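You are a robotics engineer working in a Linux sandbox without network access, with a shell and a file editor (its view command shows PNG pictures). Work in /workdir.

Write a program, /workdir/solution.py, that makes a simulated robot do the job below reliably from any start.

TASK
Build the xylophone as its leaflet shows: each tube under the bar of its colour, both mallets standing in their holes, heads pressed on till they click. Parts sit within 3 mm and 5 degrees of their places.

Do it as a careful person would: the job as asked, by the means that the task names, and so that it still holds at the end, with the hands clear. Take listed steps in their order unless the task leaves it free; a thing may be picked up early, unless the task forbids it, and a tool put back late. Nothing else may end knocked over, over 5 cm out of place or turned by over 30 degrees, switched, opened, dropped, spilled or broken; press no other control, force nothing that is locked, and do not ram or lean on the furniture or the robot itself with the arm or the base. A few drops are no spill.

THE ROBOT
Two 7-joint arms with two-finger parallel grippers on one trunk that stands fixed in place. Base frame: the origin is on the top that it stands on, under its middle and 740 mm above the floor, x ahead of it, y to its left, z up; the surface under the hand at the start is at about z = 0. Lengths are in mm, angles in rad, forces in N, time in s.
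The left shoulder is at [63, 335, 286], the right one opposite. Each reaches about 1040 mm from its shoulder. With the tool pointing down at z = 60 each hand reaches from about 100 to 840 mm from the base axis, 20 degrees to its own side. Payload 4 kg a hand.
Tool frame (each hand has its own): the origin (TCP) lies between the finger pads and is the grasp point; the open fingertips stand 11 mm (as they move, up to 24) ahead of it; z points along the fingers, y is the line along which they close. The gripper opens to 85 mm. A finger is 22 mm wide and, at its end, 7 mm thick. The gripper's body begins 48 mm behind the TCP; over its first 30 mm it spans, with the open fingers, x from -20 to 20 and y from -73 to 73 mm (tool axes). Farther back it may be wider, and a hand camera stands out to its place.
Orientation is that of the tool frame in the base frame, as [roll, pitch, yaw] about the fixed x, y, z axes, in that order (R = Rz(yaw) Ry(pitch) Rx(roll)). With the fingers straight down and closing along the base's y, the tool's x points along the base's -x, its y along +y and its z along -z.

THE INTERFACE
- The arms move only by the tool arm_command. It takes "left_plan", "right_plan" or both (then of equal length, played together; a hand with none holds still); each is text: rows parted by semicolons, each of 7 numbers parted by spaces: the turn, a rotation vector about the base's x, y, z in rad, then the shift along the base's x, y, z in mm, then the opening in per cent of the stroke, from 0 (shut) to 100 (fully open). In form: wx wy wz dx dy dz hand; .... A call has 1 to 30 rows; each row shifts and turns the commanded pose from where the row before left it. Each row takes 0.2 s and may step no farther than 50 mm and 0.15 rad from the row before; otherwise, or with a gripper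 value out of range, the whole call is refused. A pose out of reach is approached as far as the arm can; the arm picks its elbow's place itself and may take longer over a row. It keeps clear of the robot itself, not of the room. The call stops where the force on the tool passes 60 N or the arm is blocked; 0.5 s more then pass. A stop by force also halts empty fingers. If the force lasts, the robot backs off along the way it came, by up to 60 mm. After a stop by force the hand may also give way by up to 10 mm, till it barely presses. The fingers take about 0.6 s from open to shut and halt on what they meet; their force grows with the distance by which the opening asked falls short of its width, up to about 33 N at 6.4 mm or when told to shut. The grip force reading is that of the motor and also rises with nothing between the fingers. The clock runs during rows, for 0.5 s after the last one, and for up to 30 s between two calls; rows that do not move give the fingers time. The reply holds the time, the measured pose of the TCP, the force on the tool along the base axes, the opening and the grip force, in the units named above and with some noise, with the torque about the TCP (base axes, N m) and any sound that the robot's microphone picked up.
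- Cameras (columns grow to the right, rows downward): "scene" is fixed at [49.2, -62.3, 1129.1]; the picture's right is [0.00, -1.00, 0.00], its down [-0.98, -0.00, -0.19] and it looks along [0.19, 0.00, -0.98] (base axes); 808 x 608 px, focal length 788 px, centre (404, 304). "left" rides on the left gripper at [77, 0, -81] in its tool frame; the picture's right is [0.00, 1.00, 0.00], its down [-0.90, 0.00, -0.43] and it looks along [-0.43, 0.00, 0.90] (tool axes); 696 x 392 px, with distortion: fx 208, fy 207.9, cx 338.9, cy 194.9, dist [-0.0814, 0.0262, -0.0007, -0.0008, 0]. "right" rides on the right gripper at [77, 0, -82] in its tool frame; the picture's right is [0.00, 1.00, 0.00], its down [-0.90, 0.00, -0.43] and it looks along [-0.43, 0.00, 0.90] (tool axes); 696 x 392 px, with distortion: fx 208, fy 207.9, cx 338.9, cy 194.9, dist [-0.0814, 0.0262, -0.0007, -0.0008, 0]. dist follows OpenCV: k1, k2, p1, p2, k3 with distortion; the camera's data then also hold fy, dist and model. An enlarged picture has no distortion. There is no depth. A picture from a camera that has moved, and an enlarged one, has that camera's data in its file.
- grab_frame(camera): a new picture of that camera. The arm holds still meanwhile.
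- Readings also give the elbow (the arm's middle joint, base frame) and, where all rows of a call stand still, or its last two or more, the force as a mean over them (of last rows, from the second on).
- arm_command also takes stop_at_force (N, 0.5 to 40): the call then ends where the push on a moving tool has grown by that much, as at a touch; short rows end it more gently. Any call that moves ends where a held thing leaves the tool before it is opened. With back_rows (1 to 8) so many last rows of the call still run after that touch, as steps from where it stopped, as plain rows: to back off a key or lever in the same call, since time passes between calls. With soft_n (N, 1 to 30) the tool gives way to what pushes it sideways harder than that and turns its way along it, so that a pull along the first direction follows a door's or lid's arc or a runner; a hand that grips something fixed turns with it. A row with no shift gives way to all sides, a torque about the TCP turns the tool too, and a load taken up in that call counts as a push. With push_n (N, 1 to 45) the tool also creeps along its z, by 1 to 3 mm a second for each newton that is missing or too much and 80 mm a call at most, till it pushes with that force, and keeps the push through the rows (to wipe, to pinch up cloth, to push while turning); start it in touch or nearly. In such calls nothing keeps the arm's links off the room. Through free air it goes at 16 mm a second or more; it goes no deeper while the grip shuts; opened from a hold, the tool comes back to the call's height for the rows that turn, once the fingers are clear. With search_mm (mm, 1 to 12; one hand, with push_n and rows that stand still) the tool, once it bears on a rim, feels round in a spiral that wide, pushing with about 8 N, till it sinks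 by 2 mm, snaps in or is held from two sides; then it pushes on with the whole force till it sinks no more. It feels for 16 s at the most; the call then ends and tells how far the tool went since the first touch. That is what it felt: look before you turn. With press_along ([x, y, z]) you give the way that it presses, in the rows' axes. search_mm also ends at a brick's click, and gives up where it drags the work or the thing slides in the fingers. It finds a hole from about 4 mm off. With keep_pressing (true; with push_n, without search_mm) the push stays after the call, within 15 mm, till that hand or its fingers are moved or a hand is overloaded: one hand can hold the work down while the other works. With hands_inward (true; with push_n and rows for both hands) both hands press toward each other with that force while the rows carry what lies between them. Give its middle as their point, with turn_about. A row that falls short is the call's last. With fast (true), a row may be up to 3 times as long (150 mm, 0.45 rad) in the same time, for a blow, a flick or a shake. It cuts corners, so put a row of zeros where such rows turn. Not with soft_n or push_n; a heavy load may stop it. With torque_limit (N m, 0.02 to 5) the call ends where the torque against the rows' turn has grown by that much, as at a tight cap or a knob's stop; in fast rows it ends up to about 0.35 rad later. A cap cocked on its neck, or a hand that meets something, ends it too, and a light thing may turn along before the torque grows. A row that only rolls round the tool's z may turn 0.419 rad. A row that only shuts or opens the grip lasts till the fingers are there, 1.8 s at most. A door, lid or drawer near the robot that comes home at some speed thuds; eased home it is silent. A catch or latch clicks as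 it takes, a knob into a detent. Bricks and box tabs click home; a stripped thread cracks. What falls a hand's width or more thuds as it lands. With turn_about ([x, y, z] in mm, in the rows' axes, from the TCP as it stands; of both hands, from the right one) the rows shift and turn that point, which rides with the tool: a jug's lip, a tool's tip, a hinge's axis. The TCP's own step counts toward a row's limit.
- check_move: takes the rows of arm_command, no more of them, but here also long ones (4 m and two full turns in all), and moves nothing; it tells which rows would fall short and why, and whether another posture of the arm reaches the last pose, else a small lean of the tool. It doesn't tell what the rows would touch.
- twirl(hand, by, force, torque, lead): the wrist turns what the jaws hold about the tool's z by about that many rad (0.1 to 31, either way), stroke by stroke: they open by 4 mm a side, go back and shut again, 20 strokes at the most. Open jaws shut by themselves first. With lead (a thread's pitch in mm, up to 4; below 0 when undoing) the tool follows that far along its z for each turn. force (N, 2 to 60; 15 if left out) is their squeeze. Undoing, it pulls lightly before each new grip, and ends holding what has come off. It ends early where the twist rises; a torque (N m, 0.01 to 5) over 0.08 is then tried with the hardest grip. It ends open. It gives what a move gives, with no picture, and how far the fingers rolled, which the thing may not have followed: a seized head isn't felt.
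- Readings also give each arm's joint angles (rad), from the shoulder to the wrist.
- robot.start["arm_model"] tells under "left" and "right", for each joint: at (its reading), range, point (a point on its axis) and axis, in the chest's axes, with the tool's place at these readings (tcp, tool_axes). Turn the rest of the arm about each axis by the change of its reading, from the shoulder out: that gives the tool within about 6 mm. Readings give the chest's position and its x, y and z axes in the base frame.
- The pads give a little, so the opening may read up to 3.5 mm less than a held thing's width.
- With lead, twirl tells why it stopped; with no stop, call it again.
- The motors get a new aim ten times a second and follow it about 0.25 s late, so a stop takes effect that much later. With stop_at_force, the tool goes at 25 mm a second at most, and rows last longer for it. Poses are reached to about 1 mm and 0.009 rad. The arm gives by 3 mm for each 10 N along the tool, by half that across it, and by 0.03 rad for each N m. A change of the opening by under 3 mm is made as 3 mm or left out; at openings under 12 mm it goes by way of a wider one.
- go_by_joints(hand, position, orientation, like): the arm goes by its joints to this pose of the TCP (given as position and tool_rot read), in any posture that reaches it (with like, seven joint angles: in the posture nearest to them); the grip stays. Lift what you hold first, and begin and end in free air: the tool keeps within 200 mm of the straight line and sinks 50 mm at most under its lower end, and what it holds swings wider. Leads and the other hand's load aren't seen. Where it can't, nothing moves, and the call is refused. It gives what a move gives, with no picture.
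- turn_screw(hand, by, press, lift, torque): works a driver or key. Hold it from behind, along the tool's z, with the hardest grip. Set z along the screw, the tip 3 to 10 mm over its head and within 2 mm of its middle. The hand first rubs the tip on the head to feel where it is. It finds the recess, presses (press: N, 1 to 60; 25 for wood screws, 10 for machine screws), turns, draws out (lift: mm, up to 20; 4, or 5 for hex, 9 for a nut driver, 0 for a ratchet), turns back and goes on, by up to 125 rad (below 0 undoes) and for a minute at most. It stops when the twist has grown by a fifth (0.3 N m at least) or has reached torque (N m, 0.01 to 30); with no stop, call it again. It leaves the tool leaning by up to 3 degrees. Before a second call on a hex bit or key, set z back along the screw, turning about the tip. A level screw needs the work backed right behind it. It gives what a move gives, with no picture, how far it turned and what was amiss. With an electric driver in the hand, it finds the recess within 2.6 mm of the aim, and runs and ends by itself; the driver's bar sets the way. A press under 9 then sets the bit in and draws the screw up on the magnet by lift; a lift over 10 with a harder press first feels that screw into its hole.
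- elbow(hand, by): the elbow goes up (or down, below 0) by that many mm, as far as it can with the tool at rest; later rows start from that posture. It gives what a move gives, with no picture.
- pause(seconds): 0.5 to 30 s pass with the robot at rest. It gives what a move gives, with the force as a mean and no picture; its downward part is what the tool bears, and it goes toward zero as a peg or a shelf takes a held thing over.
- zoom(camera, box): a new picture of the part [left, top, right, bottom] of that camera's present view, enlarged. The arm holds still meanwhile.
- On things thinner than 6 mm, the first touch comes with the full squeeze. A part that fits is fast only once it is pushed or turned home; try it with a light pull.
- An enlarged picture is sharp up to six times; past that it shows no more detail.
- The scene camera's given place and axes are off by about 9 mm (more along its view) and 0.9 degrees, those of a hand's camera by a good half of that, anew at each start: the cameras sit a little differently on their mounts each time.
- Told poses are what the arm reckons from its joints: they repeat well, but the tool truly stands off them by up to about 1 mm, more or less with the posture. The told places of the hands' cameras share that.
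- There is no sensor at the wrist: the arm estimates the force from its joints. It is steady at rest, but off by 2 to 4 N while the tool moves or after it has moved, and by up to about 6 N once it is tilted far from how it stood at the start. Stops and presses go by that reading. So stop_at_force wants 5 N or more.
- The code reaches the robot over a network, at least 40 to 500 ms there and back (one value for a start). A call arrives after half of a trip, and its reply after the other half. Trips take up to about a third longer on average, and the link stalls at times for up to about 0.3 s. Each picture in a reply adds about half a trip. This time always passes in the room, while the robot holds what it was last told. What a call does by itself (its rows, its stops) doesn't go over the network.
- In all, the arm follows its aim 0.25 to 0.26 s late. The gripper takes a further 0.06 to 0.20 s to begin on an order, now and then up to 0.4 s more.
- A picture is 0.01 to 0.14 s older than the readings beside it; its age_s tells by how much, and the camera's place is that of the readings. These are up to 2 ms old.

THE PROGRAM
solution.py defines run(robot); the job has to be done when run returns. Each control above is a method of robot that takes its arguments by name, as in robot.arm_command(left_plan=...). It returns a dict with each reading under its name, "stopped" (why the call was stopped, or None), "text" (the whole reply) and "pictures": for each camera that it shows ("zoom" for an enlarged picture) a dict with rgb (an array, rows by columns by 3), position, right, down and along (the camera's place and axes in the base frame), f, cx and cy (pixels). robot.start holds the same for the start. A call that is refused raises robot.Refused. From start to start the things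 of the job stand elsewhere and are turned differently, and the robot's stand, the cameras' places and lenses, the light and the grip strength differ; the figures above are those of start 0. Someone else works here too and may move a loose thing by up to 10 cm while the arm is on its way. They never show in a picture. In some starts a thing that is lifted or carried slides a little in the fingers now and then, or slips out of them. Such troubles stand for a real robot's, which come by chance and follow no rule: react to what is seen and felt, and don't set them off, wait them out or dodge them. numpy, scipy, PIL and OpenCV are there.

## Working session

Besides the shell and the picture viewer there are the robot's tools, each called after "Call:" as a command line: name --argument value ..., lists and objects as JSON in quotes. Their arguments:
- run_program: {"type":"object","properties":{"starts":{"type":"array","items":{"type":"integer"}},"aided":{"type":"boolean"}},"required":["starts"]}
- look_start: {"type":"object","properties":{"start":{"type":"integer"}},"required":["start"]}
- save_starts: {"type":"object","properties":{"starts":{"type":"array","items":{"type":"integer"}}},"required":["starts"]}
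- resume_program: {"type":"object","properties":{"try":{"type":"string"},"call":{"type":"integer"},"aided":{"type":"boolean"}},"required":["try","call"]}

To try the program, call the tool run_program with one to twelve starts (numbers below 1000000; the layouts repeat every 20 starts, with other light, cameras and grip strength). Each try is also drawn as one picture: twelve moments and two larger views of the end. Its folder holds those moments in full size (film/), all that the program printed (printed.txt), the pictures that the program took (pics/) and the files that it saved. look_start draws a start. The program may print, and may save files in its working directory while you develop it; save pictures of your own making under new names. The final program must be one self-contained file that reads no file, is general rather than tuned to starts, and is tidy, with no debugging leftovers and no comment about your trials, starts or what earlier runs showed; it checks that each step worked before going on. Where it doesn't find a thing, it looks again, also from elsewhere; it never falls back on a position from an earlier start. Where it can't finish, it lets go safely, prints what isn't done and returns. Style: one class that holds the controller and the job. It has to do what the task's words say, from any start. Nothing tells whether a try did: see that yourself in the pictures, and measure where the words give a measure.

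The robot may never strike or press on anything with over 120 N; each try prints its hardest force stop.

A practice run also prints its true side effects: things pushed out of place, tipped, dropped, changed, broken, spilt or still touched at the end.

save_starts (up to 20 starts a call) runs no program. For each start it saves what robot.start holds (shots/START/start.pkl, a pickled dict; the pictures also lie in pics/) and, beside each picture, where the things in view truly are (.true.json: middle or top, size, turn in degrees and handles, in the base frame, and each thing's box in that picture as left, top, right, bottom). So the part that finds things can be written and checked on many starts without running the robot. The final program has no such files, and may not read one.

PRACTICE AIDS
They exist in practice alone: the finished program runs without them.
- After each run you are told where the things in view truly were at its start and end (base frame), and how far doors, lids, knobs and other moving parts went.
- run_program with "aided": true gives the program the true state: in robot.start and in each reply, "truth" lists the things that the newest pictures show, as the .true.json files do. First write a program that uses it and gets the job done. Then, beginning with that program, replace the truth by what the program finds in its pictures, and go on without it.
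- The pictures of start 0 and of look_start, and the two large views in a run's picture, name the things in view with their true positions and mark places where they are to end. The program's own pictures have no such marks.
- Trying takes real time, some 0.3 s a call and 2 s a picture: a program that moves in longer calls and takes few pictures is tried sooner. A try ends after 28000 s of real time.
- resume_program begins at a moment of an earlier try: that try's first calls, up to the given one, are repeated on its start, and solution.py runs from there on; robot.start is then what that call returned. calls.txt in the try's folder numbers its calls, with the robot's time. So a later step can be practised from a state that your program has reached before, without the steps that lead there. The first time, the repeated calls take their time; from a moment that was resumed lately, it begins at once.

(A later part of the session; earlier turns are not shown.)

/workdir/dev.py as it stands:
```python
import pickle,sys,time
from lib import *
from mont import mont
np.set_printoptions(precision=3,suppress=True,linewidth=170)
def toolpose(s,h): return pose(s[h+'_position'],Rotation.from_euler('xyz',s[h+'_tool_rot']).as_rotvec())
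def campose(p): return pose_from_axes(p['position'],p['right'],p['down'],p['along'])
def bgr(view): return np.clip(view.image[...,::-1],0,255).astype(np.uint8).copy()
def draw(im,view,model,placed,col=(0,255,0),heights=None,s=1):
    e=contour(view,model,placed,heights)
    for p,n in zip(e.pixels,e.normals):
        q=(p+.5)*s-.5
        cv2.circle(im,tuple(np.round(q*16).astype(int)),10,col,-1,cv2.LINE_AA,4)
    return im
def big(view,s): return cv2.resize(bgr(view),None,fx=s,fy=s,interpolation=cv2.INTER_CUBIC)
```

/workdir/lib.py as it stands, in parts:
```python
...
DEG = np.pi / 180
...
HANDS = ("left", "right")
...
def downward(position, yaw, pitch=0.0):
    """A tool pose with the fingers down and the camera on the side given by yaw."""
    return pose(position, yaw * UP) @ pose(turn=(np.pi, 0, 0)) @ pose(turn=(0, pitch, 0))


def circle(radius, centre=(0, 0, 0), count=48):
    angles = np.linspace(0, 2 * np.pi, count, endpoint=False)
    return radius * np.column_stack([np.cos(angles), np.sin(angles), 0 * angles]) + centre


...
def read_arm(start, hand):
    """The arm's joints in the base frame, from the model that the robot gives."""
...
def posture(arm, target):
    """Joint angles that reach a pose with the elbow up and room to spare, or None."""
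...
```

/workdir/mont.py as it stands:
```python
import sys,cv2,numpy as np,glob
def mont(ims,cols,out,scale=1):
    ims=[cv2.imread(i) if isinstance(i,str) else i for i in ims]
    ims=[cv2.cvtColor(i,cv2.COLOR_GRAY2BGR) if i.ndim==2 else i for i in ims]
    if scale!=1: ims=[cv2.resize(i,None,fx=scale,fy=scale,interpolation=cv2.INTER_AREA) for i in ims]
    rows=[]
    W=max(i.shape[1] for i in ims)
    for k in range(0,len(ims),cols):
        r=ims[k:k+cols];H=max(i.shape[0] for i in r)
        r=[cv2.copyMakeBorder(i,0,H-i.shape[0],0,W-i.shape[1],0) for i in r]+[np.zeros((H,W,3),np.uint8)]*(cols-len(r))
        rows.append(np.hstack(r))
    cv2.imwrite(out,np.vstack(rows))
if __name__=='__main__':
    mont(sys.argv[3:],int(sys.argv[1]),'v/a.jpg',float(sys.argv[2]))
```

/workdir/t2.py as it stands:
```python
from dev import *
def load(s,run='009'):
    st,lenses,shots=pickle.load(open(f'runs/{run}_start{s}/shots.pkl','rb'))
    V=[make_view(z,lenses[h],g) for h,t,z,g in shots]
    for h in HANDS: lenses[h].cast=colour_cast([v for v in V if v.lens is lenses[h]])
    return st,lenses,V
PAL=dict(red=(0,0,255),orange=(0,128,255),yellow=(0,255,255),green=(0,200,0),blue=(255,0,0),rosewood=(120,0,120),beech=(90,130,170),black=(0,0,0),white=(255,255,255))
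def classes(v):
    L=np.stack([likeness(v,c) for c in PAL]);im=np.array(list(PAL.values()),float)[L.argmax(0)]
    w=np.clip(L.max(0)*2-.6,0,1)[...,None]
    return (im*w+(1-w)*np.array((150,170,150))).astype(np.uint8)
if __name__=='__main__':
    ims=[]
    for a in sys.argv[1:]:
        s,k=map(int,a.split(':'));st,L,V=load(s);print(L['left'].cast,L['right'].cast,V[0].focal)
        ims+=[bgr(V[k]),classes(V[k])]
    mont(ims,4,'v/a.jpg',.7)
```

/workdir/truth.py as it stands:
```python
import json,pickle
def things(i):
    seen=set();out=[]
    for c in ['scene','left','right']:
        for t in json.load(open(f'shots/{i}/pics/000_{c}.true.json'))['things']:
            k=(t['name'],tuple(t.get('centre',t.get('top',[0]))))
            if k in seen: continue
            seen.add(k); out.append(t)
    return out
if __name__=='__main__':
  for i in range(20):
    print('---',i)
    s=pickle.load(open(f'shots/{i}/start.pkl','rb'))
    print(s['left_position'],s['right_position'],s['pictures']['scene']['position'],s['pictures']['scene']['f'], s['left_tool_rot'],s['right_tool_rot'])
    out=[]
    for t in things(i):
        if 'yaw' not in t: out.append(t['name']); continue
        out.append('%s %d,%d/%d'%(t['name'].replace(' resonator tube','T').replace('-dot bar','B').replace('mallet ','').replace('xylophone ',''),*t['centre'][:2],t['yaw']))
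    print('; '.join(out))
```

```bash
cd /workdir && cat > vw.py <<'EOF'
"""python vw.py run_dir idx... : montage of logged views with fitted edges"""
import sys,pickle,cv2,numpy as np
from mont import mont
def load(d): return pickle.load(open(d+'/views.pkl','rb'))
if __name__=='__main__':
    import glob
    d=glob.glob('runs/*'+sys.argv[1])[-1] if not sys.argv[1].startswith('runs') else sys.argv[1]
    V,F=load(d);ims=[];args=sys.argv[2:];raw='raw' in args;big='big' in args
    for i in [int(a) for a in args if a.lstrip('-').isdigit()]:
        i%=len(V);im=cv2.imdecode(V[i]['jpg'],1)
        if big: im=cv2.resize(im,None,fx=2,fy=2,interpolation=cv2.INTER_CUBIC)
        s=2 if big else 1
        for k,f in enumerate([f for f in F if f[0]==i]):
            if raw: break
            for p in f[6]: cv2.circle(im,tuple(np.round(((p+.5)*s-.5)*16).astype(int)),12,[(0,255,0),(255,0,255),(0,255,255),(255,255,0)][k%4],-1,cv2.LINE_AA,4)
        cv2.putText(im,str(i),(5,20),0,.7,(0,0,255),2);ims.append(im)
    mont(ims,1 if big else 2,'v/a.jpg')
EOF
ls runs/010_start127; sed -n 1,75p runs/010_start127/log.txt | cut -c1-230
```

```text
calls.txt
film
film.png
log.txt
pics
printed.txt
solution.py
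views.pkl
   0.0  #1 arm l 5  [419.1, 44.5, 410.4] F [0.7, 0.9, -2.8] gap 85.2  
   1.7  #2 arm r 3  [386.4, -432.1, 410.4] F [-2.2, 0.6, 0.4] gap 85.2  
   3.0  > go_by_joints <150.0 650.0 400.0|74 0>
   3.0   #3 go_ l 1  [149.3, 650.3, 400.3] F [1.5, 1.5, -1.0] gap 85.2  
  10.7  > go_by_joints <150.0 -650.0 400.0|-74 0>
  10.7   #4 go_ r 1  [150.3, -649.8, 400.3] F [0.0, 0.0, 0.0] gap 85.2  
  18.6  > survey
  18.6   #5 arm l 1  [149.6, 650.3, 400.3] F [1.5, 1.4, -1.0] gap 85.2  
  19.5   > travel <330.0 380.0 390.0|0 12>
  19.5    #7 arm l 18  [330.1, 379.4, 389.4] F [-0.1, 0.7, -2.1] gap 85.2  
  24.1   > travel <400.0 380.0 390.0|0 14>
  24.1    #10 arm l 7  [400.2, 380.8, 390.4] F [0.3, -0.4, -1.6] gap 85.2  
  26.9   > travel <400.0 60.0 390.0|0 14>
  26.9    #13 arm l 12  [399.5, 59.3, 390.1] F [0.9, -0.3, -4.0] gap 85.2  
  30.7      TRUE xylophone frame [328.0, -60.0, 57.0] -90.0 0
  30.7   > travel <330.0 60.0 390.0|0 12>
  30.7    #16 arm l 9  [330.9, 60.1, 390.1] F [0.3, -1.1, -2.2] gap 85.2  
  33.9   > travel <150.0 650.0 400.0|74 0>
  33.9    #19 arm l 25  [149.4, 649.8, 400.4] F [0.8, -0.8, -1.8] gap 85.2  
  40.3   #20 arm r 1  [150.1, -650.1, 400.1] F [-0.3, 0.0, -0.1] gap 85.2  
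  41.3   > travel <330.0 -620.0 390.0|0 12>
  41.3    #22 arm r 15  [329.3, -619.9, 389.1] F [-2.1, -0.3, 0.2] gap 85.2  
  45.3   > travel <400.0 -620.0 390.0|0 14>
  45.3    #25 arm r 7  [400.3, -620.2, 390.9] F [-1.8, -1.6, -0.8] gap 85.2  
  48.1   > travel <400.0 -280.0 390.0|0 14>
  48.1    #28 arm r 12  [400.5, -279.6, 390.0] F [-1.8, -1.3, -1.7] gap 85.2  
  51.8   > travel <330.0 -280.0 390.0|0 12>
  51.8    #31 arm r 7  [329.7, -280.4, 389.6] F [-1.9, -1.6, -0.7] gap 85.2  
  54.5  < survey [view0,view1,view2,view3,view4,view5,view6,view7]
  54.5  > find_frame [view0,view1,view2,view3,view4,view5,view6,view7]
  54.5  < find_frame True
  54.5  > calibrate
  54.5   > travel <295.1 -41.6 251.4|-28 0>
  54.5    #34 arm r 11  [294.7, -40.8, 251.4] F [-0.3, -1.4, -0.8] gap 85.2  
  61.3   fit calibrate frame view8 at [328.3 -60.2  10.3] d [0.001 0.016 0.001] [-0.6 -0.5 10.3] agree 0.83 1.00
  61.3   fit calibrate frame view8 at [328.2 -60.2  10.3] d [ 0.     0.001 -0.   ] [-0. -0.  0.] agree 0.83 1.00
  61.3   > travel <305.3 -89.9 251.4|51 0>
  61.3    check right hand would fall short: row 6, 7, 8, 9 (row 6: joint 6, 7 at its end (1 is at the shoulder); short by 3.0 mm and 0.384 rad; another posture of the arm reaches the last pose)
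  61.3    #37 arm r 3  [295.6, -41.7, 311.8] F [-1.4, -0.3, -0.8] gap 85.2  
  63.6    > go_by_joints <305.3 -89.9 311.4|51 0>
  63.6     #38 go_ r 1  [305.2, -89.7, 311.1] F [-1.3, -0.2, -0.8] gap 85.2  
  69.3    #39 arm r 3  [305.3, -90.4, 251.5] F [-1.5, -0.5, -0.7] gap 85.2  
  70.6   fit calibrate frame view9 at [328.1 -59.5  10.2] d [-0.005  0.004 -0.001] [-0.8  0.2 10.2] agree 0.84 0.97
  70.6   fit calibrate frame view9 at [328.1 -59.5  10.2] d [-0.  0.  0.] [-0. -0.  0.] agree 0.84 0.97
  70.6   > travel <354.6 -88.1 251.4|131 0>
  70.6    #42 arm r 15  [354.1, -87.9, 251.7] F [-0.5, -0.8, -0.6] gap 85.2  
  75.2   fit calibrate frame view10 at [325.2 -60.2  10.2] d [-0.005  0.03   0.001] [-3.7 -0.5 10.2] agree 0.82 0.97
  75.2   fit calibrate frame view10 at [325.1 -60.2  10.2] d [-0.     0.002  0.   ] [-0.1 -0.   0. ] agree 0.82 0.97
  75.2   mount [ 0.004 -0.001  0.002  0.7   -2.626  9.938] 0.2489127682044456
  75.2   fit follow_frame frame view10 at [328.6 -60.2  -0.4] d [-0.     0.    -0.002] [-0.3 -0.5 -0.4] agree 0.84 0.96
  75.2  > travel <150.0 -650.0 400.0|-74 0>
  75.2   check right hand would fall short: row 11, 12, 13, 14, 15, 16, 17, 18 (row 11: joint 6, 7 at its end (1 is at the shoulder); short by 41.0 mm and 0.07 rad; another posture of the arm reaches the last pose)
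  75.2   #45 arm r 6  [354.4, -87.8, 460.1] F [-1.6, -0.6, -1.4] gap 85.2  
  78.0   > go_by_joints <150.0 -650.0 460.0|-74 0>
  78.0    #46 go_ r 1  [149.4, -650.0, 460.0] F [-2.4, -0.3, -1.2] gap 85.2  
  83.5   #47 arm r 3  [150.6, -649.8, 400.0] F [-2.6, 0.3, 0.1] gap 85.2  
  84.9  > calibrate
  84.9   > travel <352.7 -30.7 251.1|-130 0>
  84.9    #49 arm l 30  [310.0, 112.6, 282.7] F [0.7, 1.0, -3.5] gap 85.2  
  92.0    #50 arm l 6  [352.8, -30.4, 251.1] F [0.6, 1.9, -2.6] gap 85.2  
  93.9   fit calibrate frame view11 at [331.6 -64.2  -2.6] d [-0.008  0.018  0.001] [ 3.  -4.  -2.2] agree 0.77 0.99
  93.9   fit calibrate frame view11 at [331.5 -64.2  -2.6] d [-0.     0.001 -0.   ] [-0.1 -0.  -0. ] agree 0.77 0.99
  93.9   > travel <303.6 -31.4 251.1|-50 0>
  93.9    #53 arm l 16  [303.6, -31.9, 251.0] F [0.1, 1.4, -2.1] gap 85.2  
  98.8   fit calibrate frame view12 at [330.4 -56.4  -2.8] d [-0.001  0.011  0.002] [ 1.9  3.8 -2.4] agree 0.75 0.99
  98.8   fit calibrate frame view12 at [330.4 -56.4  -2.8] d [-0.  0. -0.] [-0.  0. -0.] agree 0.75 0.99
  98.8   > travel <296.0 -79.9 251.1|29 0>
  98.8    #56 arm l 16  [295.6, -79.9, 251.4] F [0.3, 0.4, -2.1] gap 85.2  
 103.6   fit calibrate frame view13 at [323.9 -56.5  -3. ] d [ 0.009 -0.001  0.002] [-4.7  3.8 -2.7] agree 0.80 1.00
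 103.6   fit calibrate frame view13 at [323.9 -56.5  -3. ] d [ 0.  0. -0.] [-0.  0. -0.] agree 0.80 1.00
 103.6   mount [-0.004  0.004  0.002  4.509 -1.107 -3.511] 0.19832678080555544
 103.6   fit follow_frame frame view13 at [327.9 -61.1  -0.2] d [0.    0.    0.002] [-0.7 -0.9  0.1] agree 0.80 0.99
 103.6  > find_parts [view0,view1,view2,view3,view4,view5,view6,view7]
 103.6  < find_parts [mallet head,mallet stick,green bar,blue bar,yellow bar,mallet head,red bar,green tube,mallet stick,orange tube,yellow tube,red tube,orange bar,blue tube]
 103.6  > install red tube
```

```bash
cd /workdir && grep -n "install green tube" runs/010_start127/log.txt; awk '/install green tube/{f=1} f' runs/010_start127/log.txt | cut -c1-220 | head -90
```

```text
217: 231.3  > install green tube
 231.3  > install green tube
 231.3   > take green tube
 231.3    > plan green tube
 231.3    < plan {hand=left take={tool=<298.9 -272.0 59.8|-74 0> gap=50.00 cost=0.33} seating={tool=<327.5 -82.2 99.8|-59 0> drop=9 cost=1.58} cost=1.91}
 231.3    > travel <298.9 -272.0 179.8|-74 0>
 231.3     #129 arm l 9  [298.1, -272.5, 179.2] F [1.2, 1.6, -2.1] gap 85.2  
 236.3    > find_parts [view29]
 236.3    < find_parts [mallet head,mallet head,mallet stick,green tube]
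 236.3    > plan green tube
 236.3    < plan {hand=left take={tool=<299.0 -273.5 60.0|-75 0> gap=50.00 cost=0.34} seating={tool=<327.5 -82.2 99.8|-59 0> drop=9 cost=1.58} cost=1.92}
 236.3    #131 arm l 5  [299.4, -273.5, 100.1] F [-0.9, 0.3, -2.0] gap 50.4  
 239.7    fit take tube view30 at [ 298.8 -273.1   -1.4] d [-0.    -0.     0.007] [-0.2  0.4 -1.1] agree 0.95 1.00
 239.7    > settle <298.8 -273.1 83.8|-74 0> [0,0,20]
 239.7     #133 arm l 2  [298.6, -273.0, 83.4] F [-0.4, 0.8, -2.8] gap 50.4  
 241.3    > feel <298.8 -273.1 58.8|-74 0>
 241.3     #134 arm l 5 {'stop_at_force': 8.0} [299.2, -272.4, 58.8] F [0.8, -0.2, -0.5] gap 50.4  
 243.1    < feel True
 243.1    #135 arm l 1  [298.8, -273.1, 59.5] F [0.8, 0.8, -2.9] gap 29.5  
 244.4    #136 arm l 4  [298.3, -273.4, 99.0] F [-0.5, 1.0, -1.5] gap 29.5  
 245.9   > insert green tube
 245.9    > travel <327.5 -82.1 191.5|-44 0>
 245.9     #138 arm l 10  [328.3, -81.4, 191.8] F [0.7, -0.7, -3.0] gap 29.5  
 249.1       TRUE green resonator tube [329.0, -81.0, 157.0] -170.0 0
 249.1    fit measure_grip tube view31 at [327.5 -81.  130.6] d [-0.013 -0.015 -0.   ] [-1.6  2.1 -0.5] agree 0.95 0.65
 249.1    fit follow_frame frame view31 at [327.6 -61.3  -0.3] d [ 0.     0.    -0.004] [ 0.1 -0.   0.1] agree 0.82 0.49
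 249.1    #140 arm l 4  [329.7, -85.1, 150.4] F [-0.8, 0.4, -1.2] gap 29.5  
 251.2       TRUE green resonator tube [329.0, -84.0, 116.0] -170.0 1
 251.2    fit measure_grip tube view32 at [325.9 -82.   88.5] d [ 0.02   0.024 -0.   ] [-1.8  1.6 -1. ] agree 0.83 0.79
 251.2    fit follow_frame frame view32 at [327.1 -61.2  -0.3] d [-0.    -0.     0.003] [-0.5  0.1  0. ] agree 0.87 0.33
 251.2    > settle <329.9 -85.3 142.2|-44 0> [-2.255 -0.361 61.356]
 251.2     #142 arm l 2  [330.3, -85.5, 143.1] F [-1.7, 1.9, -2.2] gap 29.5  
 252.9    > feel <329.9 -85.3 131.2|-44 0>
 252.9     #143 arm l 6 {'stop_at_force': 8.0} [329.8, -85.4, 134.5] F [0.6, 1.8, -0.8] gap 29.5 stopped in row 6 (left hand): the force on the tool changed by as much as was asked; the commanded pose now lies on the row
 255.2    < feel False
 255.2    #144 arm l 3  [329.9, -85.3, 146.5] F [-0.4, -0.9, -3.6] gap 29.5  
 256.5    #145 arm l 2  [329.6, -85.0, 152.0] F [0.6, 0.1, -2.0] gap 29.5  
 257.6       TRUE green resonator tube [330.0, -84.0, 117.0] -169.0 0
 257.6    fit measure_grip tube view33 at [326.4 -82.9  89.2] d [0.004 0.006 0.   ] [-0.5  0.5 -0.3] agree 0.83 0.79
 257.6    fit follow_frame frame view33 at [327.1 -61.4  -0.3] d [ 0. -0.  0.] [-0.  -0.1  0. ] agree 0.87 0.32
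 257.6    > settle <330.0 -85.6 142.5|-44 0> [-4.606 -0.253 62.375]
 257.6     #147 arm l 2  [330.2, -85.7, 142.4] F [-0.4, 0.1, -1.8] gap 29.5  
 259.3     #148 arm l 2  [330.2, -85.8, 142.6] F [-0.4, 0.1, -1.8] gap 29.5  
 260.4     #149 arm l 2  [329.3, -85.1, 142.4] F [-0.3, 0.3, -1.8] gap 29.5  
 261.5     #150 arm l 2  [329.7, -85.5, 142.9] F [0.8, -0.8, -0.9] gap 29.5  
 262.9    > feel <330.0 -85.6 131.5|-44 0>
 262.9     #151 arm l 6 {'stop_at_force': 8.0} [330.0, -85.7, 134.4] F [-2.0, 1.9, 4.9] gap 29.5  
 264.9    < feel True
 264.9    > feel <330.0 -85.6 103.0|-44 0>
 264.9     #152 arm l 7 {'stop_at_force': 8.0} [330.1, -85.6, 134.0] F [0.0, -0.7, -1.1] gap 29.2 stopped in row 3 (left hand): the force on the tool changed by as much as was asked; the commanded pose now lies on the ro
 266.3    < feel False
 266.3    #153 arm l 3  [330.2, -85.6, 146.3] F [-0.1, -0.1, -3.7] gap 29.2  
 267.6    #154 arm l 2  [330.0, -85.4, 152.6] F [1.1, 0.0, -1.4] gap 29.2  
 268.8       TRUE green resonator tube [330.0, -85.0, 118.0] -170.0 0
 268.8    fit measure_grip tube view34 at [327.2 -82.9  90.2] d [0.019 0.016 0.   ] [-0.6  0.8  0.5] agree 0.81 0.70
 268.8    fit follow_frame frame view34 at [327.3 -61.3  -0.3] d [-0.    -0.    -0.001] [ 0.3  0.  -0.1] agree 0.89 0.31
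 268.8    > settle <329.9 -85.2 142.0|-44 2> [-5.287 -0.22  62.694]
 268.8     #156 arm l 2  [329.5, -84.7, 142.1] F [-0.1, -0.6, -3.7] gap 29.2  
 270.6     #157 arm l 2  [330.2, -85.6, 142.1] F [-0.3, -0.9, -3.3] gap 29.2  
 271.7     #158 arm l 2  [329.8, -85.1, 142.0] F [0.4, -0.4, -3.2] gap 29.2  
 272.8    > feel <329.9 -85.2 131.0|-44 2>
 272.8     #159 arm l 6 {'stop_at_force': 8.0} [329.8, -84.8, 134.2] F [-0.2, -0.5, -1.5] gap 29.2 stopped in row 6 (left hand): the force on the tool changed by as much as was asked; the commanded pose now lies on the r
 275.1    < feel False
 275.1    #160 arm l 3  [329.6, -85.1, 146.3] F [0.5, 0.9, -2.5] gap 29.2  
 276.4    !! insert RuntimeError('the green tube does not go in')
 276.4   !! install RuntimeError('the green tube does not go in')
 276.4  end 314.10642552375793 23.587524847 35
```

```bash
cd /workdir && python vw.py 010_start127 29 30 31 32 33 34
```

```text
(no output)
```

View /workdir/v/a.jpg

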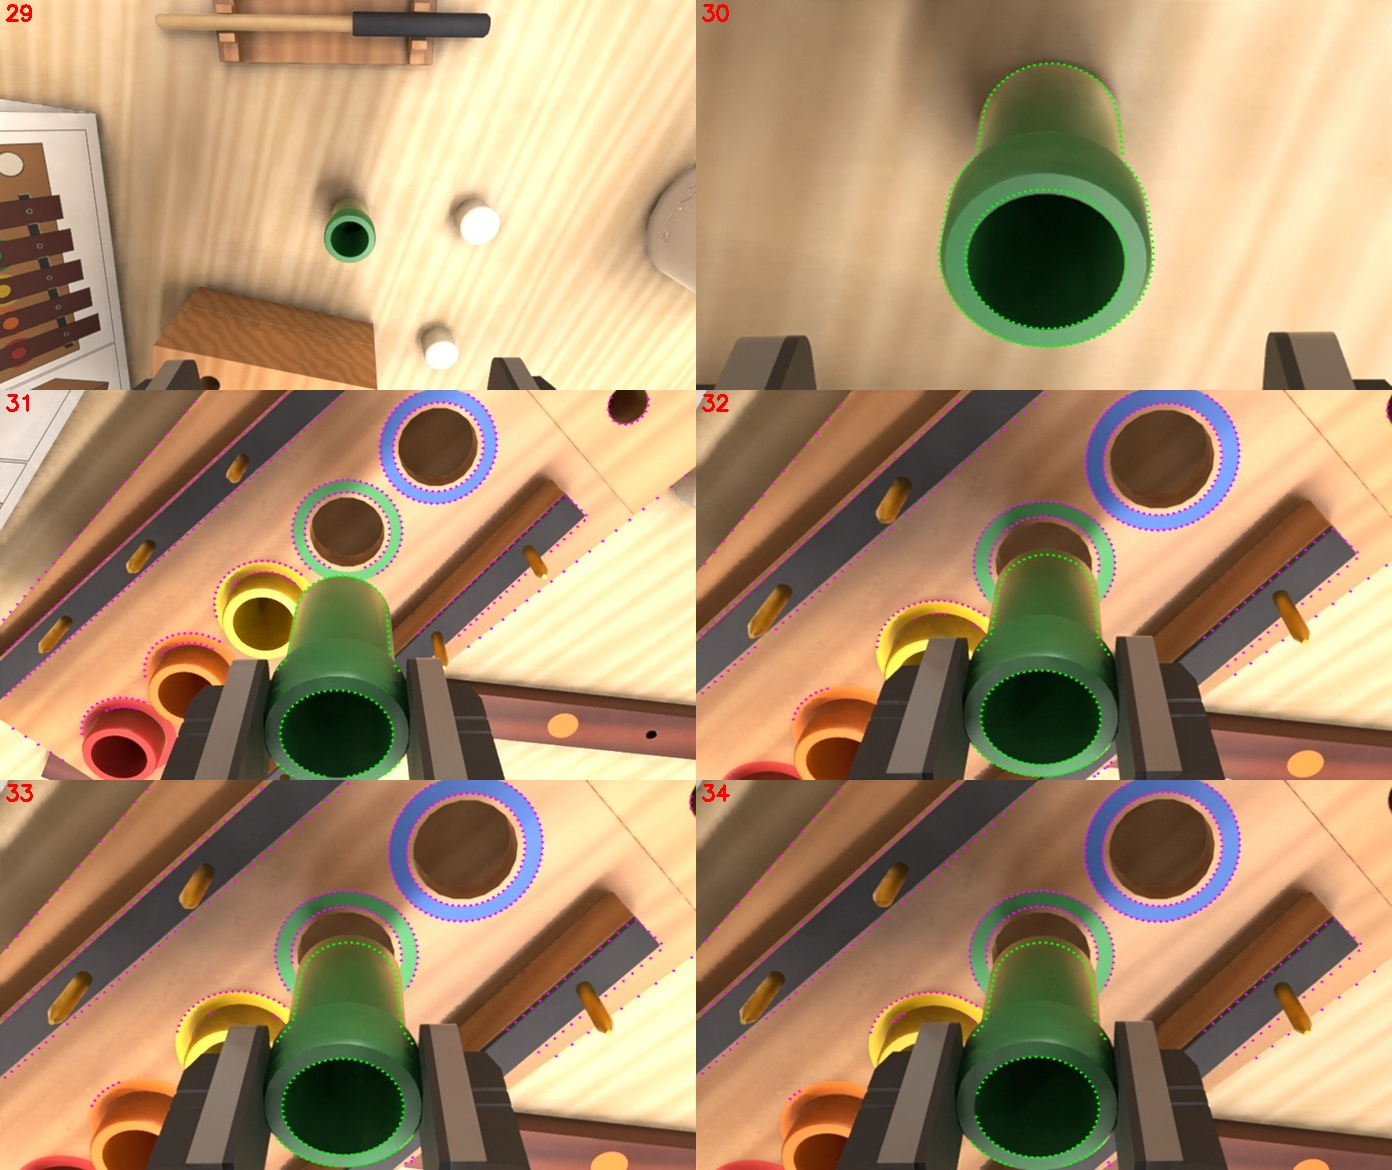

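```bash
cd /workdir && awk '/install red bar/{f=1} f' runs/010_start120/log.txt | cut -c1-220 | grep -v "> feel\|< feel\|> settle\|> plan\|> find_parts" | head -90; python vw.py 010_start120 -7 -6 -5 -4 -3 -1
```

```text
 288.9  > install red bar
 288.9   > take red bar
 288.9    < plan {hand=left take={tool=<355.7 202.4 29.1|0 19> gap=35.00 cost=2.41} seating={tool=<383.7 -4.0 122.5|0 19> drop=0 cost=0.04} cost=3.34}
 288.9    > travel <150.0 -650.0 400.0|-74 0>
 288.9     #201 arm r 24  [150.1, -649.8, 400.6] F [1.7, 1.0, -2.3] gap 36.4  
 295.2    > travel <355.7 202.4 149.1|0 19>
 295.2     #203 arm l 22  [356.0, 202.1, 148.6] F [0.9, 2.8, 1.3] gap 85.1  
 300.7    < find_parts [blue bar,red bar,green bar,orange bar]
 300.7    < plan {hand=left take={tool=<380.3 202.0 26.4|0 0> gap=35.00 cost=2.42} seating={tool=<407.6 -4.1 120.2|0 0> drop=0 cost=0.05} cost=2.90}
 300.7    > travel <380.3 202.0 146.4|0 0>
 300.7     #206 arm l 7  [380.0, 202.2, 146.7] F [-1.7, 0.4, 0.3] gap 34.7  
 304.1    #207 arm l 5  [380.1, 202.2, 66.3] F [0.1, 0.0, 0.2] gap 34.7  
 305.7    fit take bar view41 at [350.2 200.9  -1. ] d [ 0.    -0.     0.001] [-0.1 -0.9 -0.5] agree 0.89 0.95
 305.7     #209 arm l 2  [380.5, 200.6, 51.2] F [1.3, 1.4, 0.0] gap 34.7  
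 306.9     #210 arm l 2  [380.0, 202.2, 50.2] F [1.3, 0.5, -0.1] gap 34.7  
 307.9     #211 arm l 2  [380.3, 200.4, 51.3] F [1.1, 1.0, -0.5] gap 34.7  
 308.9     #212 arm l 2  [380.3, 200.5, 51.3] F [1.0, 1.0, -0.6] gap 34.7  
 309.8     #213 arm l 2  [380.1, 202.0, 51.3] F [0.7, 0.8, -0.4] gap 34.7  
 310.8     #214 arm l 6 {'stop_at_force': 8.0} [380.3, 201.2, 25.6] F [-0.1, 0.8, 1.9] gap 34.7  
 312.6    #215 arm l 1  [380.3, 201.2, 25.6] F [0.1, 0.8, 1.9] gap 28.1  
 313.8    #216 arm l 4  [380.2, 200.8, 65.5] F [-1.3, 1.0, -1.1] gap 28.1  
 315.2   > insert red bar
 315.2    > travel <407.7 -4.1 194.0|0 0>
 315.2     #218 arm l 11  [407.5, -4.2, 194.1] F [-1.6, 1.8, -0.2] gap 28.1  
 318.1       TRUE red-dot bar [379.0, -4.0, 175.0] -91.0 0
 318.1    fit measure_grip bar view42 at [375.4  -5.4 166.3] d [ 0.    -0.003  0.001] [-0.3 -0.2 -0.8] agree 0.61 0.90
 318.1    fit follow_frame frame view42 at [ 378.2 -111.6   -0.8] d [ 0.    -0.     0.014] [ 0.6 -2.4 -0.2] agree 0.84 0.44
 318.1    #220 arm l 4  [407.2, -5.3, 153.0] F [-0.1, 0.7, 0.4] gap 28.1  
 319.9       TRUE red-dot bar [378.0, -5.0, 134.0] -90.0 0
 319.9    fit measure_grip bar view43 at [375.1  -6.6 125.2] d [ 0.    -0.003 -0.   ] [ 0.  -0.  -0.1] agree 0.62 0.90
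 319.9    fit follow_frame frame view43 at [ 378.2 -111.5   -0.7] d [0.    0.    0.001] [-0.   0.1  0.1] agree 0.77 0.35
 319.9     #222 arm l 2  [406.6, -6.7, 143.5] F [-0.5, 2.7, 0.7] gap 28.1  
 321.1     #223 arm l 2  [407.5, -5.8, 143.1] F [-0.7, 2.8, 0.7] gap 28.1  
 322.1     #224 arm l 2  [407.5, -6.0, 144.3] F [-0.4, 2.3, 0.3] gap 28.1  
 323.1     #225 arm l 2  [406.9, -5.4, 143.4] F [-0.6, 2.2, 0.5] gap 28.1  
 324.1     #226 arm l 2  [406.3, -6.3, 143.2] F [-0.2, 2.4, 0.5] gap 28.1  
 325.0     #227 arm l 6 {'stop_at_force': 8.0} [407.5, -5.1, 132.2] F [-0.3, 0.6, -1.1] gap 28.1  
 326.8     #228 arm l 3 {'stop_at_force': 8.0} [406.8, -6.0, 121.6] F [0.2, 1.1, 0.4] gap 28.1  
 328.0    #229 arm l 1  [407.1, -6.3, 121.5] F [-0.5, 0.1, 0.1] gap 34.0  
 329.0    #230 arm l 4  [407.4, -6.5, 146.3] F [-0.1, 1.1, -0.6] gap 34.0  
 330.3    #231 arm l 4  [407.4, -6.1, 216.3] F [0.3, 0.8, 0.7] gap 34.0  
 331.7   > check_seat red bar
 331.7       TRUE red-dot bar [378.0, -6.0, 100.0] -90.0 0
 331.7    fit follow_frame frame view44 at [ 378.5 -111.3   -0.6] d [ 0. -0. -0.] [0.3 0.3 0.1] agree 0.80 0.45
 331.7    fit check_seat bar view44 at [376.1  -6.9  91.5] d [ 0.001  0.001 -0.002] [-0.8 -0.7 -1.8] agree 0.83 0.89
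 331.7   < check_seat [[0.83,0.89],[ 0.001  0.001 -0.002 -0.827 -0.697 -1.769]]
 331.7  > install orange bar
 331.7   > take orange bar
 331.7    < plan {hand=left take={tool=<465.1 82.3 27.4|-169 19> gap=48.00 cost=0.51} seating={tool=<316.3 -49.0 122.4|0 20> drop=6 cost=2.34} cost=4.44}
 331.7    > travel <465.1 82.3 147.4|-169 19>
 331.7     #234 arm l 30  [464.8, 83.3, 147.5] F [-0.7, 1.7, 1.1] gap 85.1  
 339.5     #235 arm l 1  [464.6, 83.4, 147.4] F [-0.7, 1.8, 1.0] gap 85.1  
 340.4    < find_parts [green bar,orange bar,blue bar]
 340.4    < plan {hand=left take={tool=<463.6 82.7 29.0|-169 20> gap=48.00 cost=0.51} seating={tool=<316.3 -49.0 122.4|0 20> drop=6 cost=2.34} cost=4.44}
 340.4    #237 arm l 5  [463.2, 82.0, 68.6] F [-0.4, 1.7, -0.1] gap 48.4  
 342.7    fit take bar view46 at [403.7  71.6  -0.5] d [ 0. -0.  0.] [ 0.2 -0.3 -0.4] agree 0.96 1.00
 342.7     #239 arm l 2  [464.0, 83.3, 53.5] F [1.6, 0.6, -1.4] gap 48.4  
 343.8     #240 arm l 2  [464.2, 81.8, 53.5] F [1.4, 1.4, -0.8] gap 48.4  
 344.8     #241 arm l 2  [463.4, 82.7, 54.5] F [1.2, 1.3, -0.6] gap 48.4  
 345.8     #242 arm l 6 {'stop_at_force': 8.0} [464.0, 82.5, 28.4] F [0.7, 1.0, 0.5] gap 48.4  
 347.6    #243 arm l 1  [464.1, 82.3, 27.9] F [0.8, 0.9, 0.6] gap 28.1  
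 349.3    #244 arm l 4  [464.3, 83.1, 68.9] F [0.2, 1.9, -1.9] gap 28.1  
 350.6   > insert orange bar
 350.6    > travel <316.1 -49.0 195.6|0 20>
 350.6     #246 arm l 30  [331.0, -36.1, 189.6] F [-0.9, -0.2, 0.6] gap 28.1  
 357.3     #247 arm l 5  [315.7, -50.1, 195.4] F [-1.7, 0.2, 0.2] gap 28.1  
 358.9       TRUE orange-dot bar [376.0, -50.0, 173.0] 90.0 0
 358.9    fit measure_grip bar view47 at [375.1 -50.3 166.5] d [-0.     0.009 -0.   ] [-0.4 -0.  -0.1] agree 0.48 0.77
 358.9    !! insert RuntimeError('the orange bar is not seen between the fingers')
 358.9   !! install RuntimeError('the orange bar is not seen between the fingers')
 358.9  end 390.42665457725525 28.593581629 48
```

View /workdir/v/a.jpg

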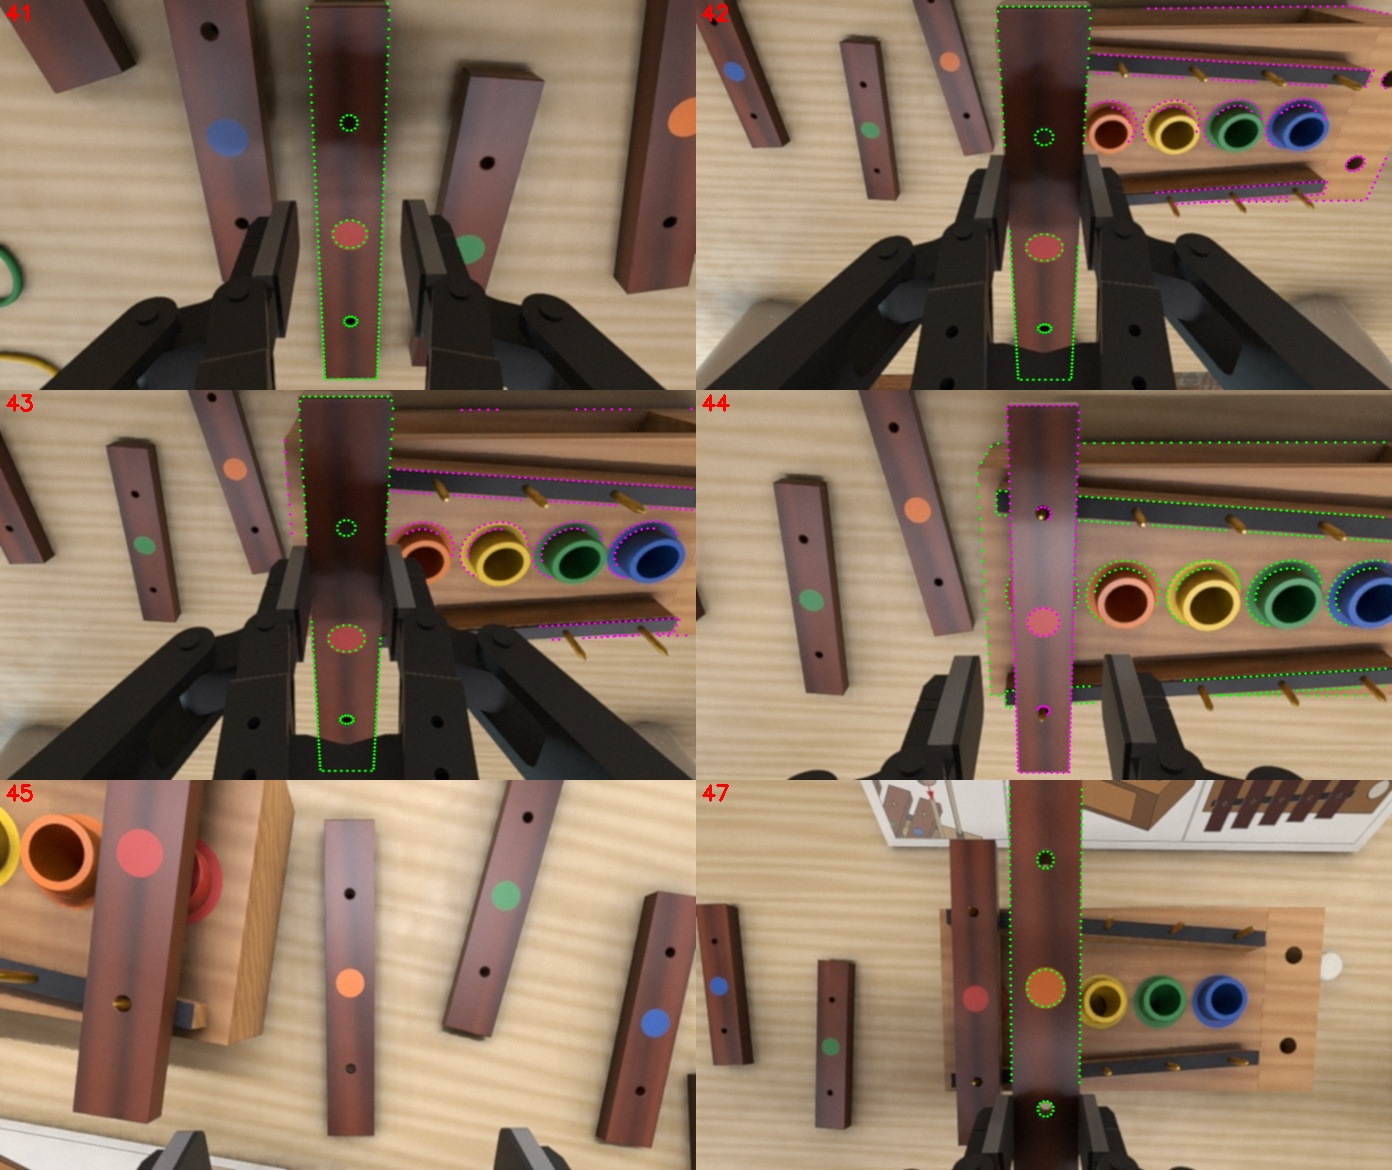

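```bash
cd /workdir && grep -h "stopped in" runs/010_start12*/log.txt | cut -c60-700 | head -5; sed -n 140,146p runs/010_start127/calls.txt | cut -c1-600; awk '/install mallet stick/{f=1} f' runs/010_start124/log.txt | cut -c1-260 | grep -v "> feel\|< feel\|> settle\|> find_parts" | head -60; python vw.py 010_start124 -3 -2 -1
```

```text
.9, 127.0] F [-0.5, -3.5, 2.5] gap 29.5 stopped in row 6 (right hand): the force on the tool changed by as much as was asked; the commanded pose now lies on the row's line, as far along as the tool got stopped in row 6 (right hand): the force on the tool changed by as much as was asked; the commanded pose now lies on the row's line, as far along as the tool got
4, 134.5] F [0.6, 1.8, -0.8] gap 29.5 stopped in row 6 (left hand): the force on the tool changed by as much as was asked; the commanded pose now lies on the row's line, as far along as the tool got stopped in row 6 (left hand): the force on the tool changed by as much as was asked; the commanded pose now lies on the row's line, as far along as the tool got
6, 134.0] F [0.0, -0.7, -1.1] gap 29.2 stopped in row 3 (left hand): the force on the tool changed by as much as was asked; the commanded pose now lies on the row's line, as far along as the tool got stopped in row 3 (left hand): the force on the tool changed by as much as was asked; the commanded pose now lies on the row's line, as far along as the tool got
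8, 134.2] F [-0.2, -0.5, -1.5] gap 29.2 stopped in row 6 (left hand): the force on the tool changed by as much as was asked; the commanded pose now lies on the row's line, as far along as the tool got stopped in row 6 (left hand): the force on the tool changed by as much as was asked; the commanded pose now lies on the row's line, as far along as the tool got
140 251.2 s arm_command
141 251.5 s zoom
142 252.9 s arm_command
143 255.2 s arm_command
144 256.5 s arm_command
145 257.6 s arm_command
146 257.9 s zoom
 437.9  > install mallet stick
 437.9   > take mallet stick
 437.9    > plan mallet stick
 437.9    !! take RuntimeError('no grip on the mallet stick')
 437.9   !! install RuntimeError('no grip on the mallet stick')
 437.9  > install mallet stick
 437.9   > take mallet stick
 437.9    > plan mallet stick
 437.9    !! take RuntimeError('no grip on the mallet stick')
 437.9   !! install RuntimeError('no grip on the mallet stick')
 437.9  > install mallet stick
 437.9   > take mallet stick
 437.9    > plan mallet stick
 437.9    !! take RuntimeError('no grip on the mallet stick')
 437.9   !! install RuntimeError('no grip on the mallet stick')
 437.9  > install mallet stick
 437.9   > take mallet stick
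 437.9    > plan mallet stick
 437.9    < plan {hand=right take={tool=<433.5 -299.8 34.9|174 35> gap=27.00 cost=1.22} seating={tool=<311.7 -71.2 131.4|14 54> drop=0 cost=0.01} cost=2.57}
 437.9    > travel <150.0 650.0 400.0|74 0>
 437.9     #307 arm l 28  [149.5, 650.2, 399.6] F [1.0, -0.7, -0.6] gap 34.0  
 445.0    > travel <433.5 -299.8 154.9|174 35>
 445.0     #309 arm r 24  [433.3, -300.0, 154.5] F [-0.7, -0.7, 1.4] gap 85.2  
 451.3    < find_parts [mallet stick,mallet stick]
 451.3    > plan mallet stick
 451.3    < plan {hand=right take={tool=<427.5 -347.7 34.7|174 35> gap=27.00 cost=0.77} seating={tool=<311.7 -71.2 131.4|14 54> drop=0 cost=0.01} cost=1.61}
 451.3    > travel <427.5 -347.7 154.7|174 35>
 451.3     check right hand would fall short: row 4, 5, 6, 7, 8, 9, 10, 11, 12, 13, 14, 15 (row 4: joint 6, 7 at its end (1 is at the shoulder); short by 1.0 mm and 0.105 rad; another posture of the arm reaches the last pose)
 451.3     #312 arm r 3  [433.9, -300.3, 215.3] F [0.5, 2.6, 0.9] gap 27.6  
 453.3     > go_by_joints <427.5 -347.7 214.7|174 35>
 453.3      #313 go_ r 1  [427.3, -348.1, 214.4] F [0.1, 0.9, 0.9] gap 27.6  
 470.2     #314 arm r 3  [427.3, -347.0, 154.8] F [-0.7, 0.1, 0.8] gap 27.6  
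 471.5    #315 arm r 5  [427.6, -347.7, 74.3] F [-1.9, 0.9, 2.7] gap 27.6  
 473.1    fit take stick view65 at [ 321.  -336.9   17.4] d [0.    0.003 0.   ] [-0.9 -0.2 -1.3] agree 0.87 1.00
 473.1     #317 arm r 2  [426.9, -348.6, 58.8] F [-0.8, 1.5, 2.8] gap 27.6  
 474.3     #318 arm r 2  [426.7, -347.7, 57.5] F [-0.9, 1.3, 2.3] gap 27.6  
 475.4     #319 arm r 5 {'stop_at_force': 8.0} [427.1, -347.6, 32.8] F [1.9, 2.9, 2.3] gap 27.6  
 477.0    #320 arm r 1  [427.0, -347.6, 32.7] F [1.9, 2.9, 2.4] gap 6.8  
 478.2    #321 arm r 4  [427.1, -347.9, 73.5] F [-2.7, 0.2, 1.3] gap 6.8  
 479.6   > insert mallet stick
 479.6    > travel <311.4 -71.3 236.7|14 54>
 479.6     check right hand would fall short: row 7, 8, 9, 10, 11, 12, 13, 14, 15, 16 (row 7: joint 6, 7 at its end (1 is at the shoulder); short by 15.0 mm and 0.175 rad; another posture of the arm reaches the last pose)
 479.6     #323 arm r 6  [426.6, -347.9, 295.9] F [-0.9, 1.1, -0.3] gap 6.8  
 481.7     > go_by_joints <311.4 -71.3 296.7|14 54>
 481.7      !! go_by_joints Refused('it found no way there; nothing moved')
 481.7     !! travel Refused('it found no way there; nothing moved')
 481.7    !! insert Refused('it found no way there; nothing moved')
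 481.7   !! install Refused('it found no way there; nothing moved')
Traceback (most recent call last):
  File "solution.py", line 1327, in run
    try: j.build()
         ~~~~~~~^^
  File "solution.py", line 1250, in build
    self.install(part)
    ~~~~~~~~~~~~^^^^^^
  File "solution.py", line 1285, in g
    try: r=f(self,*a,**k)
           ~^^^^^^^^^^^^^
  File "solution.py", line 1235, in install
    self.insert(part)
```

View /workdir/runs/010_start124/film.png

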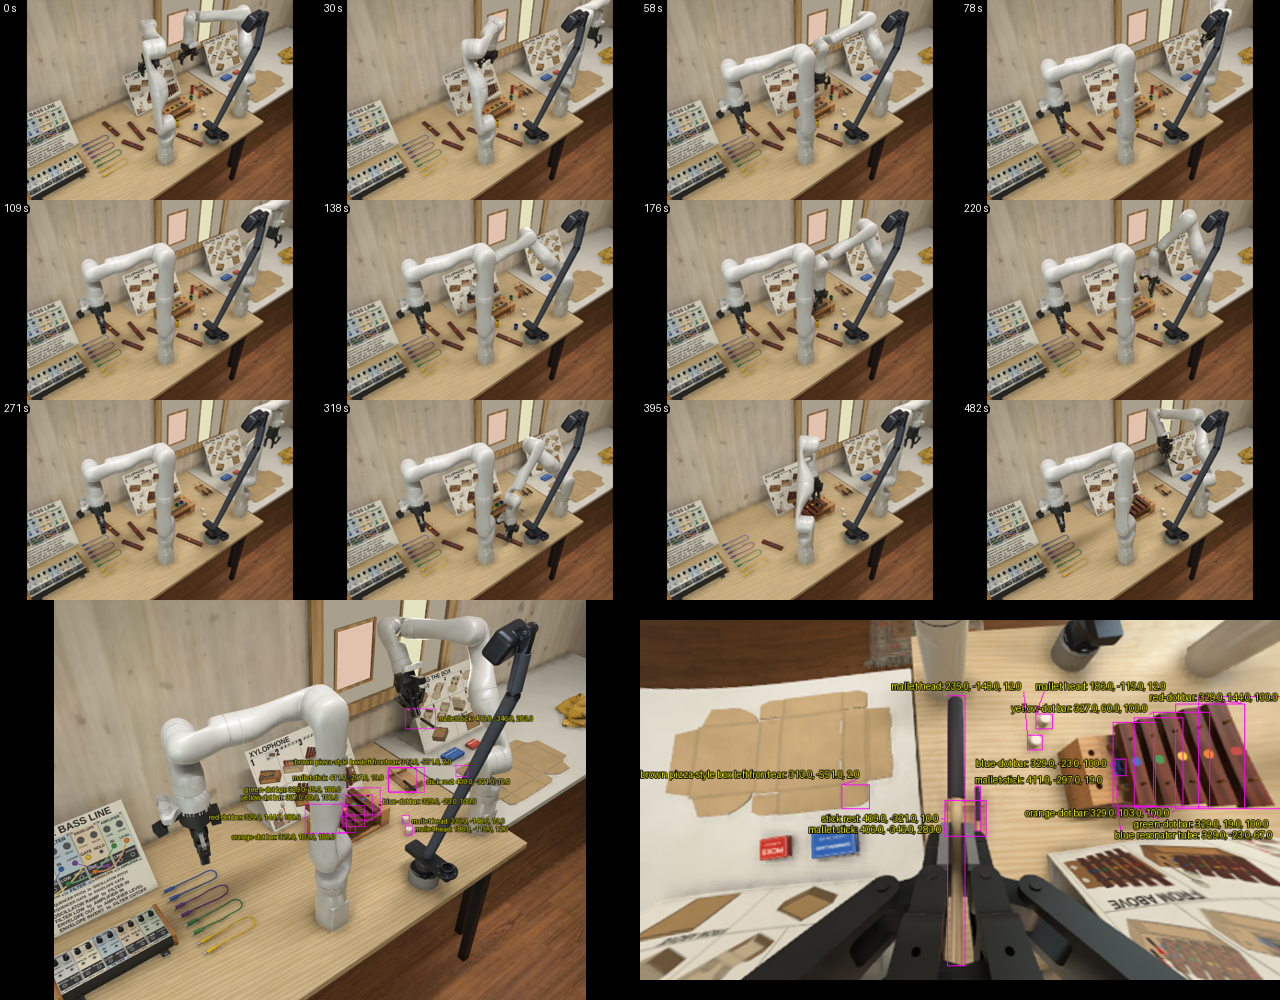

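```bash
cd /workdir && python - <<'EOF'
from dev import *
import glob
st=pickle.load(open(glob.glob('shots/*/start.pkl')[0],'rb'))
for h in HANDS:
    a=read_arm(st,h);print(h,a.range.T,a.at);print(a.points);print(a.axes)
    for T in (downward((150,650*(1 if h=='left' else -1),400),1.3*(1 if h=='left' else -1)),downward((295,-41,251),-28*DEG),downward((305,-90,251),51*DEG),downward((354,-88,251),131*DEG)):
        print(posture(a,T))
EOF
cat t5.py
```

```text
left [[-3.054 -2.199 -3.054  0.035 -3.054 -2.042 -3.054]
 [ 3.054  2.199  3.054  2.531  3.054  2.042  3.054]] [ 0.845  0.634  0.159  0.757 -0.096  1.756  2.408]
[[ 59.9 329.8 157.5]
 [ 63.9 333.4 285.8]
 [151.4 244.4 455.3]
 [230.  146.5 624.3]
 [378.    4.5 662. ]
 [455.2 -65.4 681.4]
 [455.1 -65.5 514. ]]
[[ 0.     0.    -1.   ]
 [ 0.748  0.664  0.   ]
 [ 0.393 -0.443  0.806]
 [ 0.653  0.751  0.094]
 [ 0.73  -0.658  0.184]
 [ 0.67   0.743  0.   ]
 [ 0.     0.    -1.   ]]
[-1.301  0.044  0.     1.517 -0.     1.581  0.001]
[ 1.003  0.36   0.     1.6   -0.     1.182 -0.514]
[ 1.04   0.465  0.     1.435 -0.     1.242 -1.93 ]
[ 0.668  0.575 -0.5    1.326  0.274  1.308  2.826]
right [[-3.054 -2.199 -3.054  0.035 -3.054 -2.042 -3.054]
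 [ 3.054  2.199  3.054  2.531  3.054  2.042  3.054]] [-0.953  0.437  0.471  1.428 -0.199  1.323 -1.707]
[[  59.9 -330.2  157.5]
 [  55.5 -333.3  285.8]
 [ 101.9 -409.6  476.4]
 [ 159.7 -481.1  665.8]
 [ 193.3 -680.1  613.6]
 [ 207.4 -781.9  587.6]
 [ 207.6 -781.9  420.2]]
[[ 0.     0.     1.   ]
 [ 0.815  0.579  0.   ]
 [-0.245  0.345 -0.906]
 [ 0.964  0.181 -0.192]
 [-0.132  0.961  0.245]
 [ 0.991  0.136 -0.   ]
 [ 0.     0.     1.   ]]
[-1.3    0.042  0.     1.518 -0.     1.581  0.   ]
[ 0.885  0.214  0.     1.805 -0.     1.122 -1.373]
[ 0.771  0.148  0.     1.889 -0.     1.104  0.119]
[ 0.685  0.232  0.     1.781 -0.     1.128  1.601]
from t2 import *
from truth import things
FR={0:(378,-110),1:(378,-10),2:(378,-10),3:(328,-410),4:(328,40),5:(378,-10),6:(378,-110),7:(328,-60),8:(328,-310),9:(378,-110),10:(378,-10),11:(328,-360),12:(378,-110),13:(378,-10),14:(228,-460),15:(328,-60),16:(378,-360),17:(378,-10),18:(328,-360),19:(378,-10)}
def tname(m): return {'tube':f'{m.colour} resonator tube','bar':f'{m.colour}-dot bar','stick':'mallet stick','head':'mallet head'}[m.kind]
def job(i):
    j=XylophoneBuilder(Record(start=pickle.load(open(f'shots/{i}/start.pkl','rb'))));T=things(i)
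    fr=[t['centre'][:2] for t in T if t['name']=='xylophone frame'];j.frame=pose((*(fr[0] if fr else FR[i]),0))
    lf=[t for t in T if t['name']=='xylophone leaflet']
    j.leaflet=pose((*lf[0]['centre'][:2],0),(lf[0]['yaw']+90)*DEG*UP)@pose((-96.5,0,0)) if lf else j.frame@pose((130,0,0))
    for l in j.lenses.values(): l.sure=True
    for p in j.parts:
        t=[t for t in T if t['name']==tname(p.model)][0];T.remove(t);c=np.array(t['centre'][:2]+[0]);y=(t['yaw']+90)*DEG
        p.pose=pose(c+19*UP,y*UP)@pose(turn=(0,90*DEG,0))@pose((0,0,-85)) if p.model.kind=='stick' else pose(c,y*UP)
    j.find_rest();return j
if __name__=='__main__':
  for i in map(int,sys.argv[1:]):
    j=job(i);out=[];t0=time.time()
    for p in j.parts:
        pl=j.plan(p);n=p.model.colour[0]+p.model.kind[0]
        if pl is None: out.append(n+' NONE')
        else:
            j.hand=pl.hand;tilt=np.linalg.norm(tilt_and_spin(pl.take.tool)[0])/DEG
            out.append('%s %s%.1f'%(n,pl.hand[0],pl.cost)+(' t%d'%round(tilt) if tilt>1 and p.model.kind!='stick' else '')+(' d%d'%pl.seating.drop if pl.seating.drop else ''))
        p.pose=j.seat(p);p.seated=True
    print(i,'; '.join(out),round(time.time()-t0))
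```

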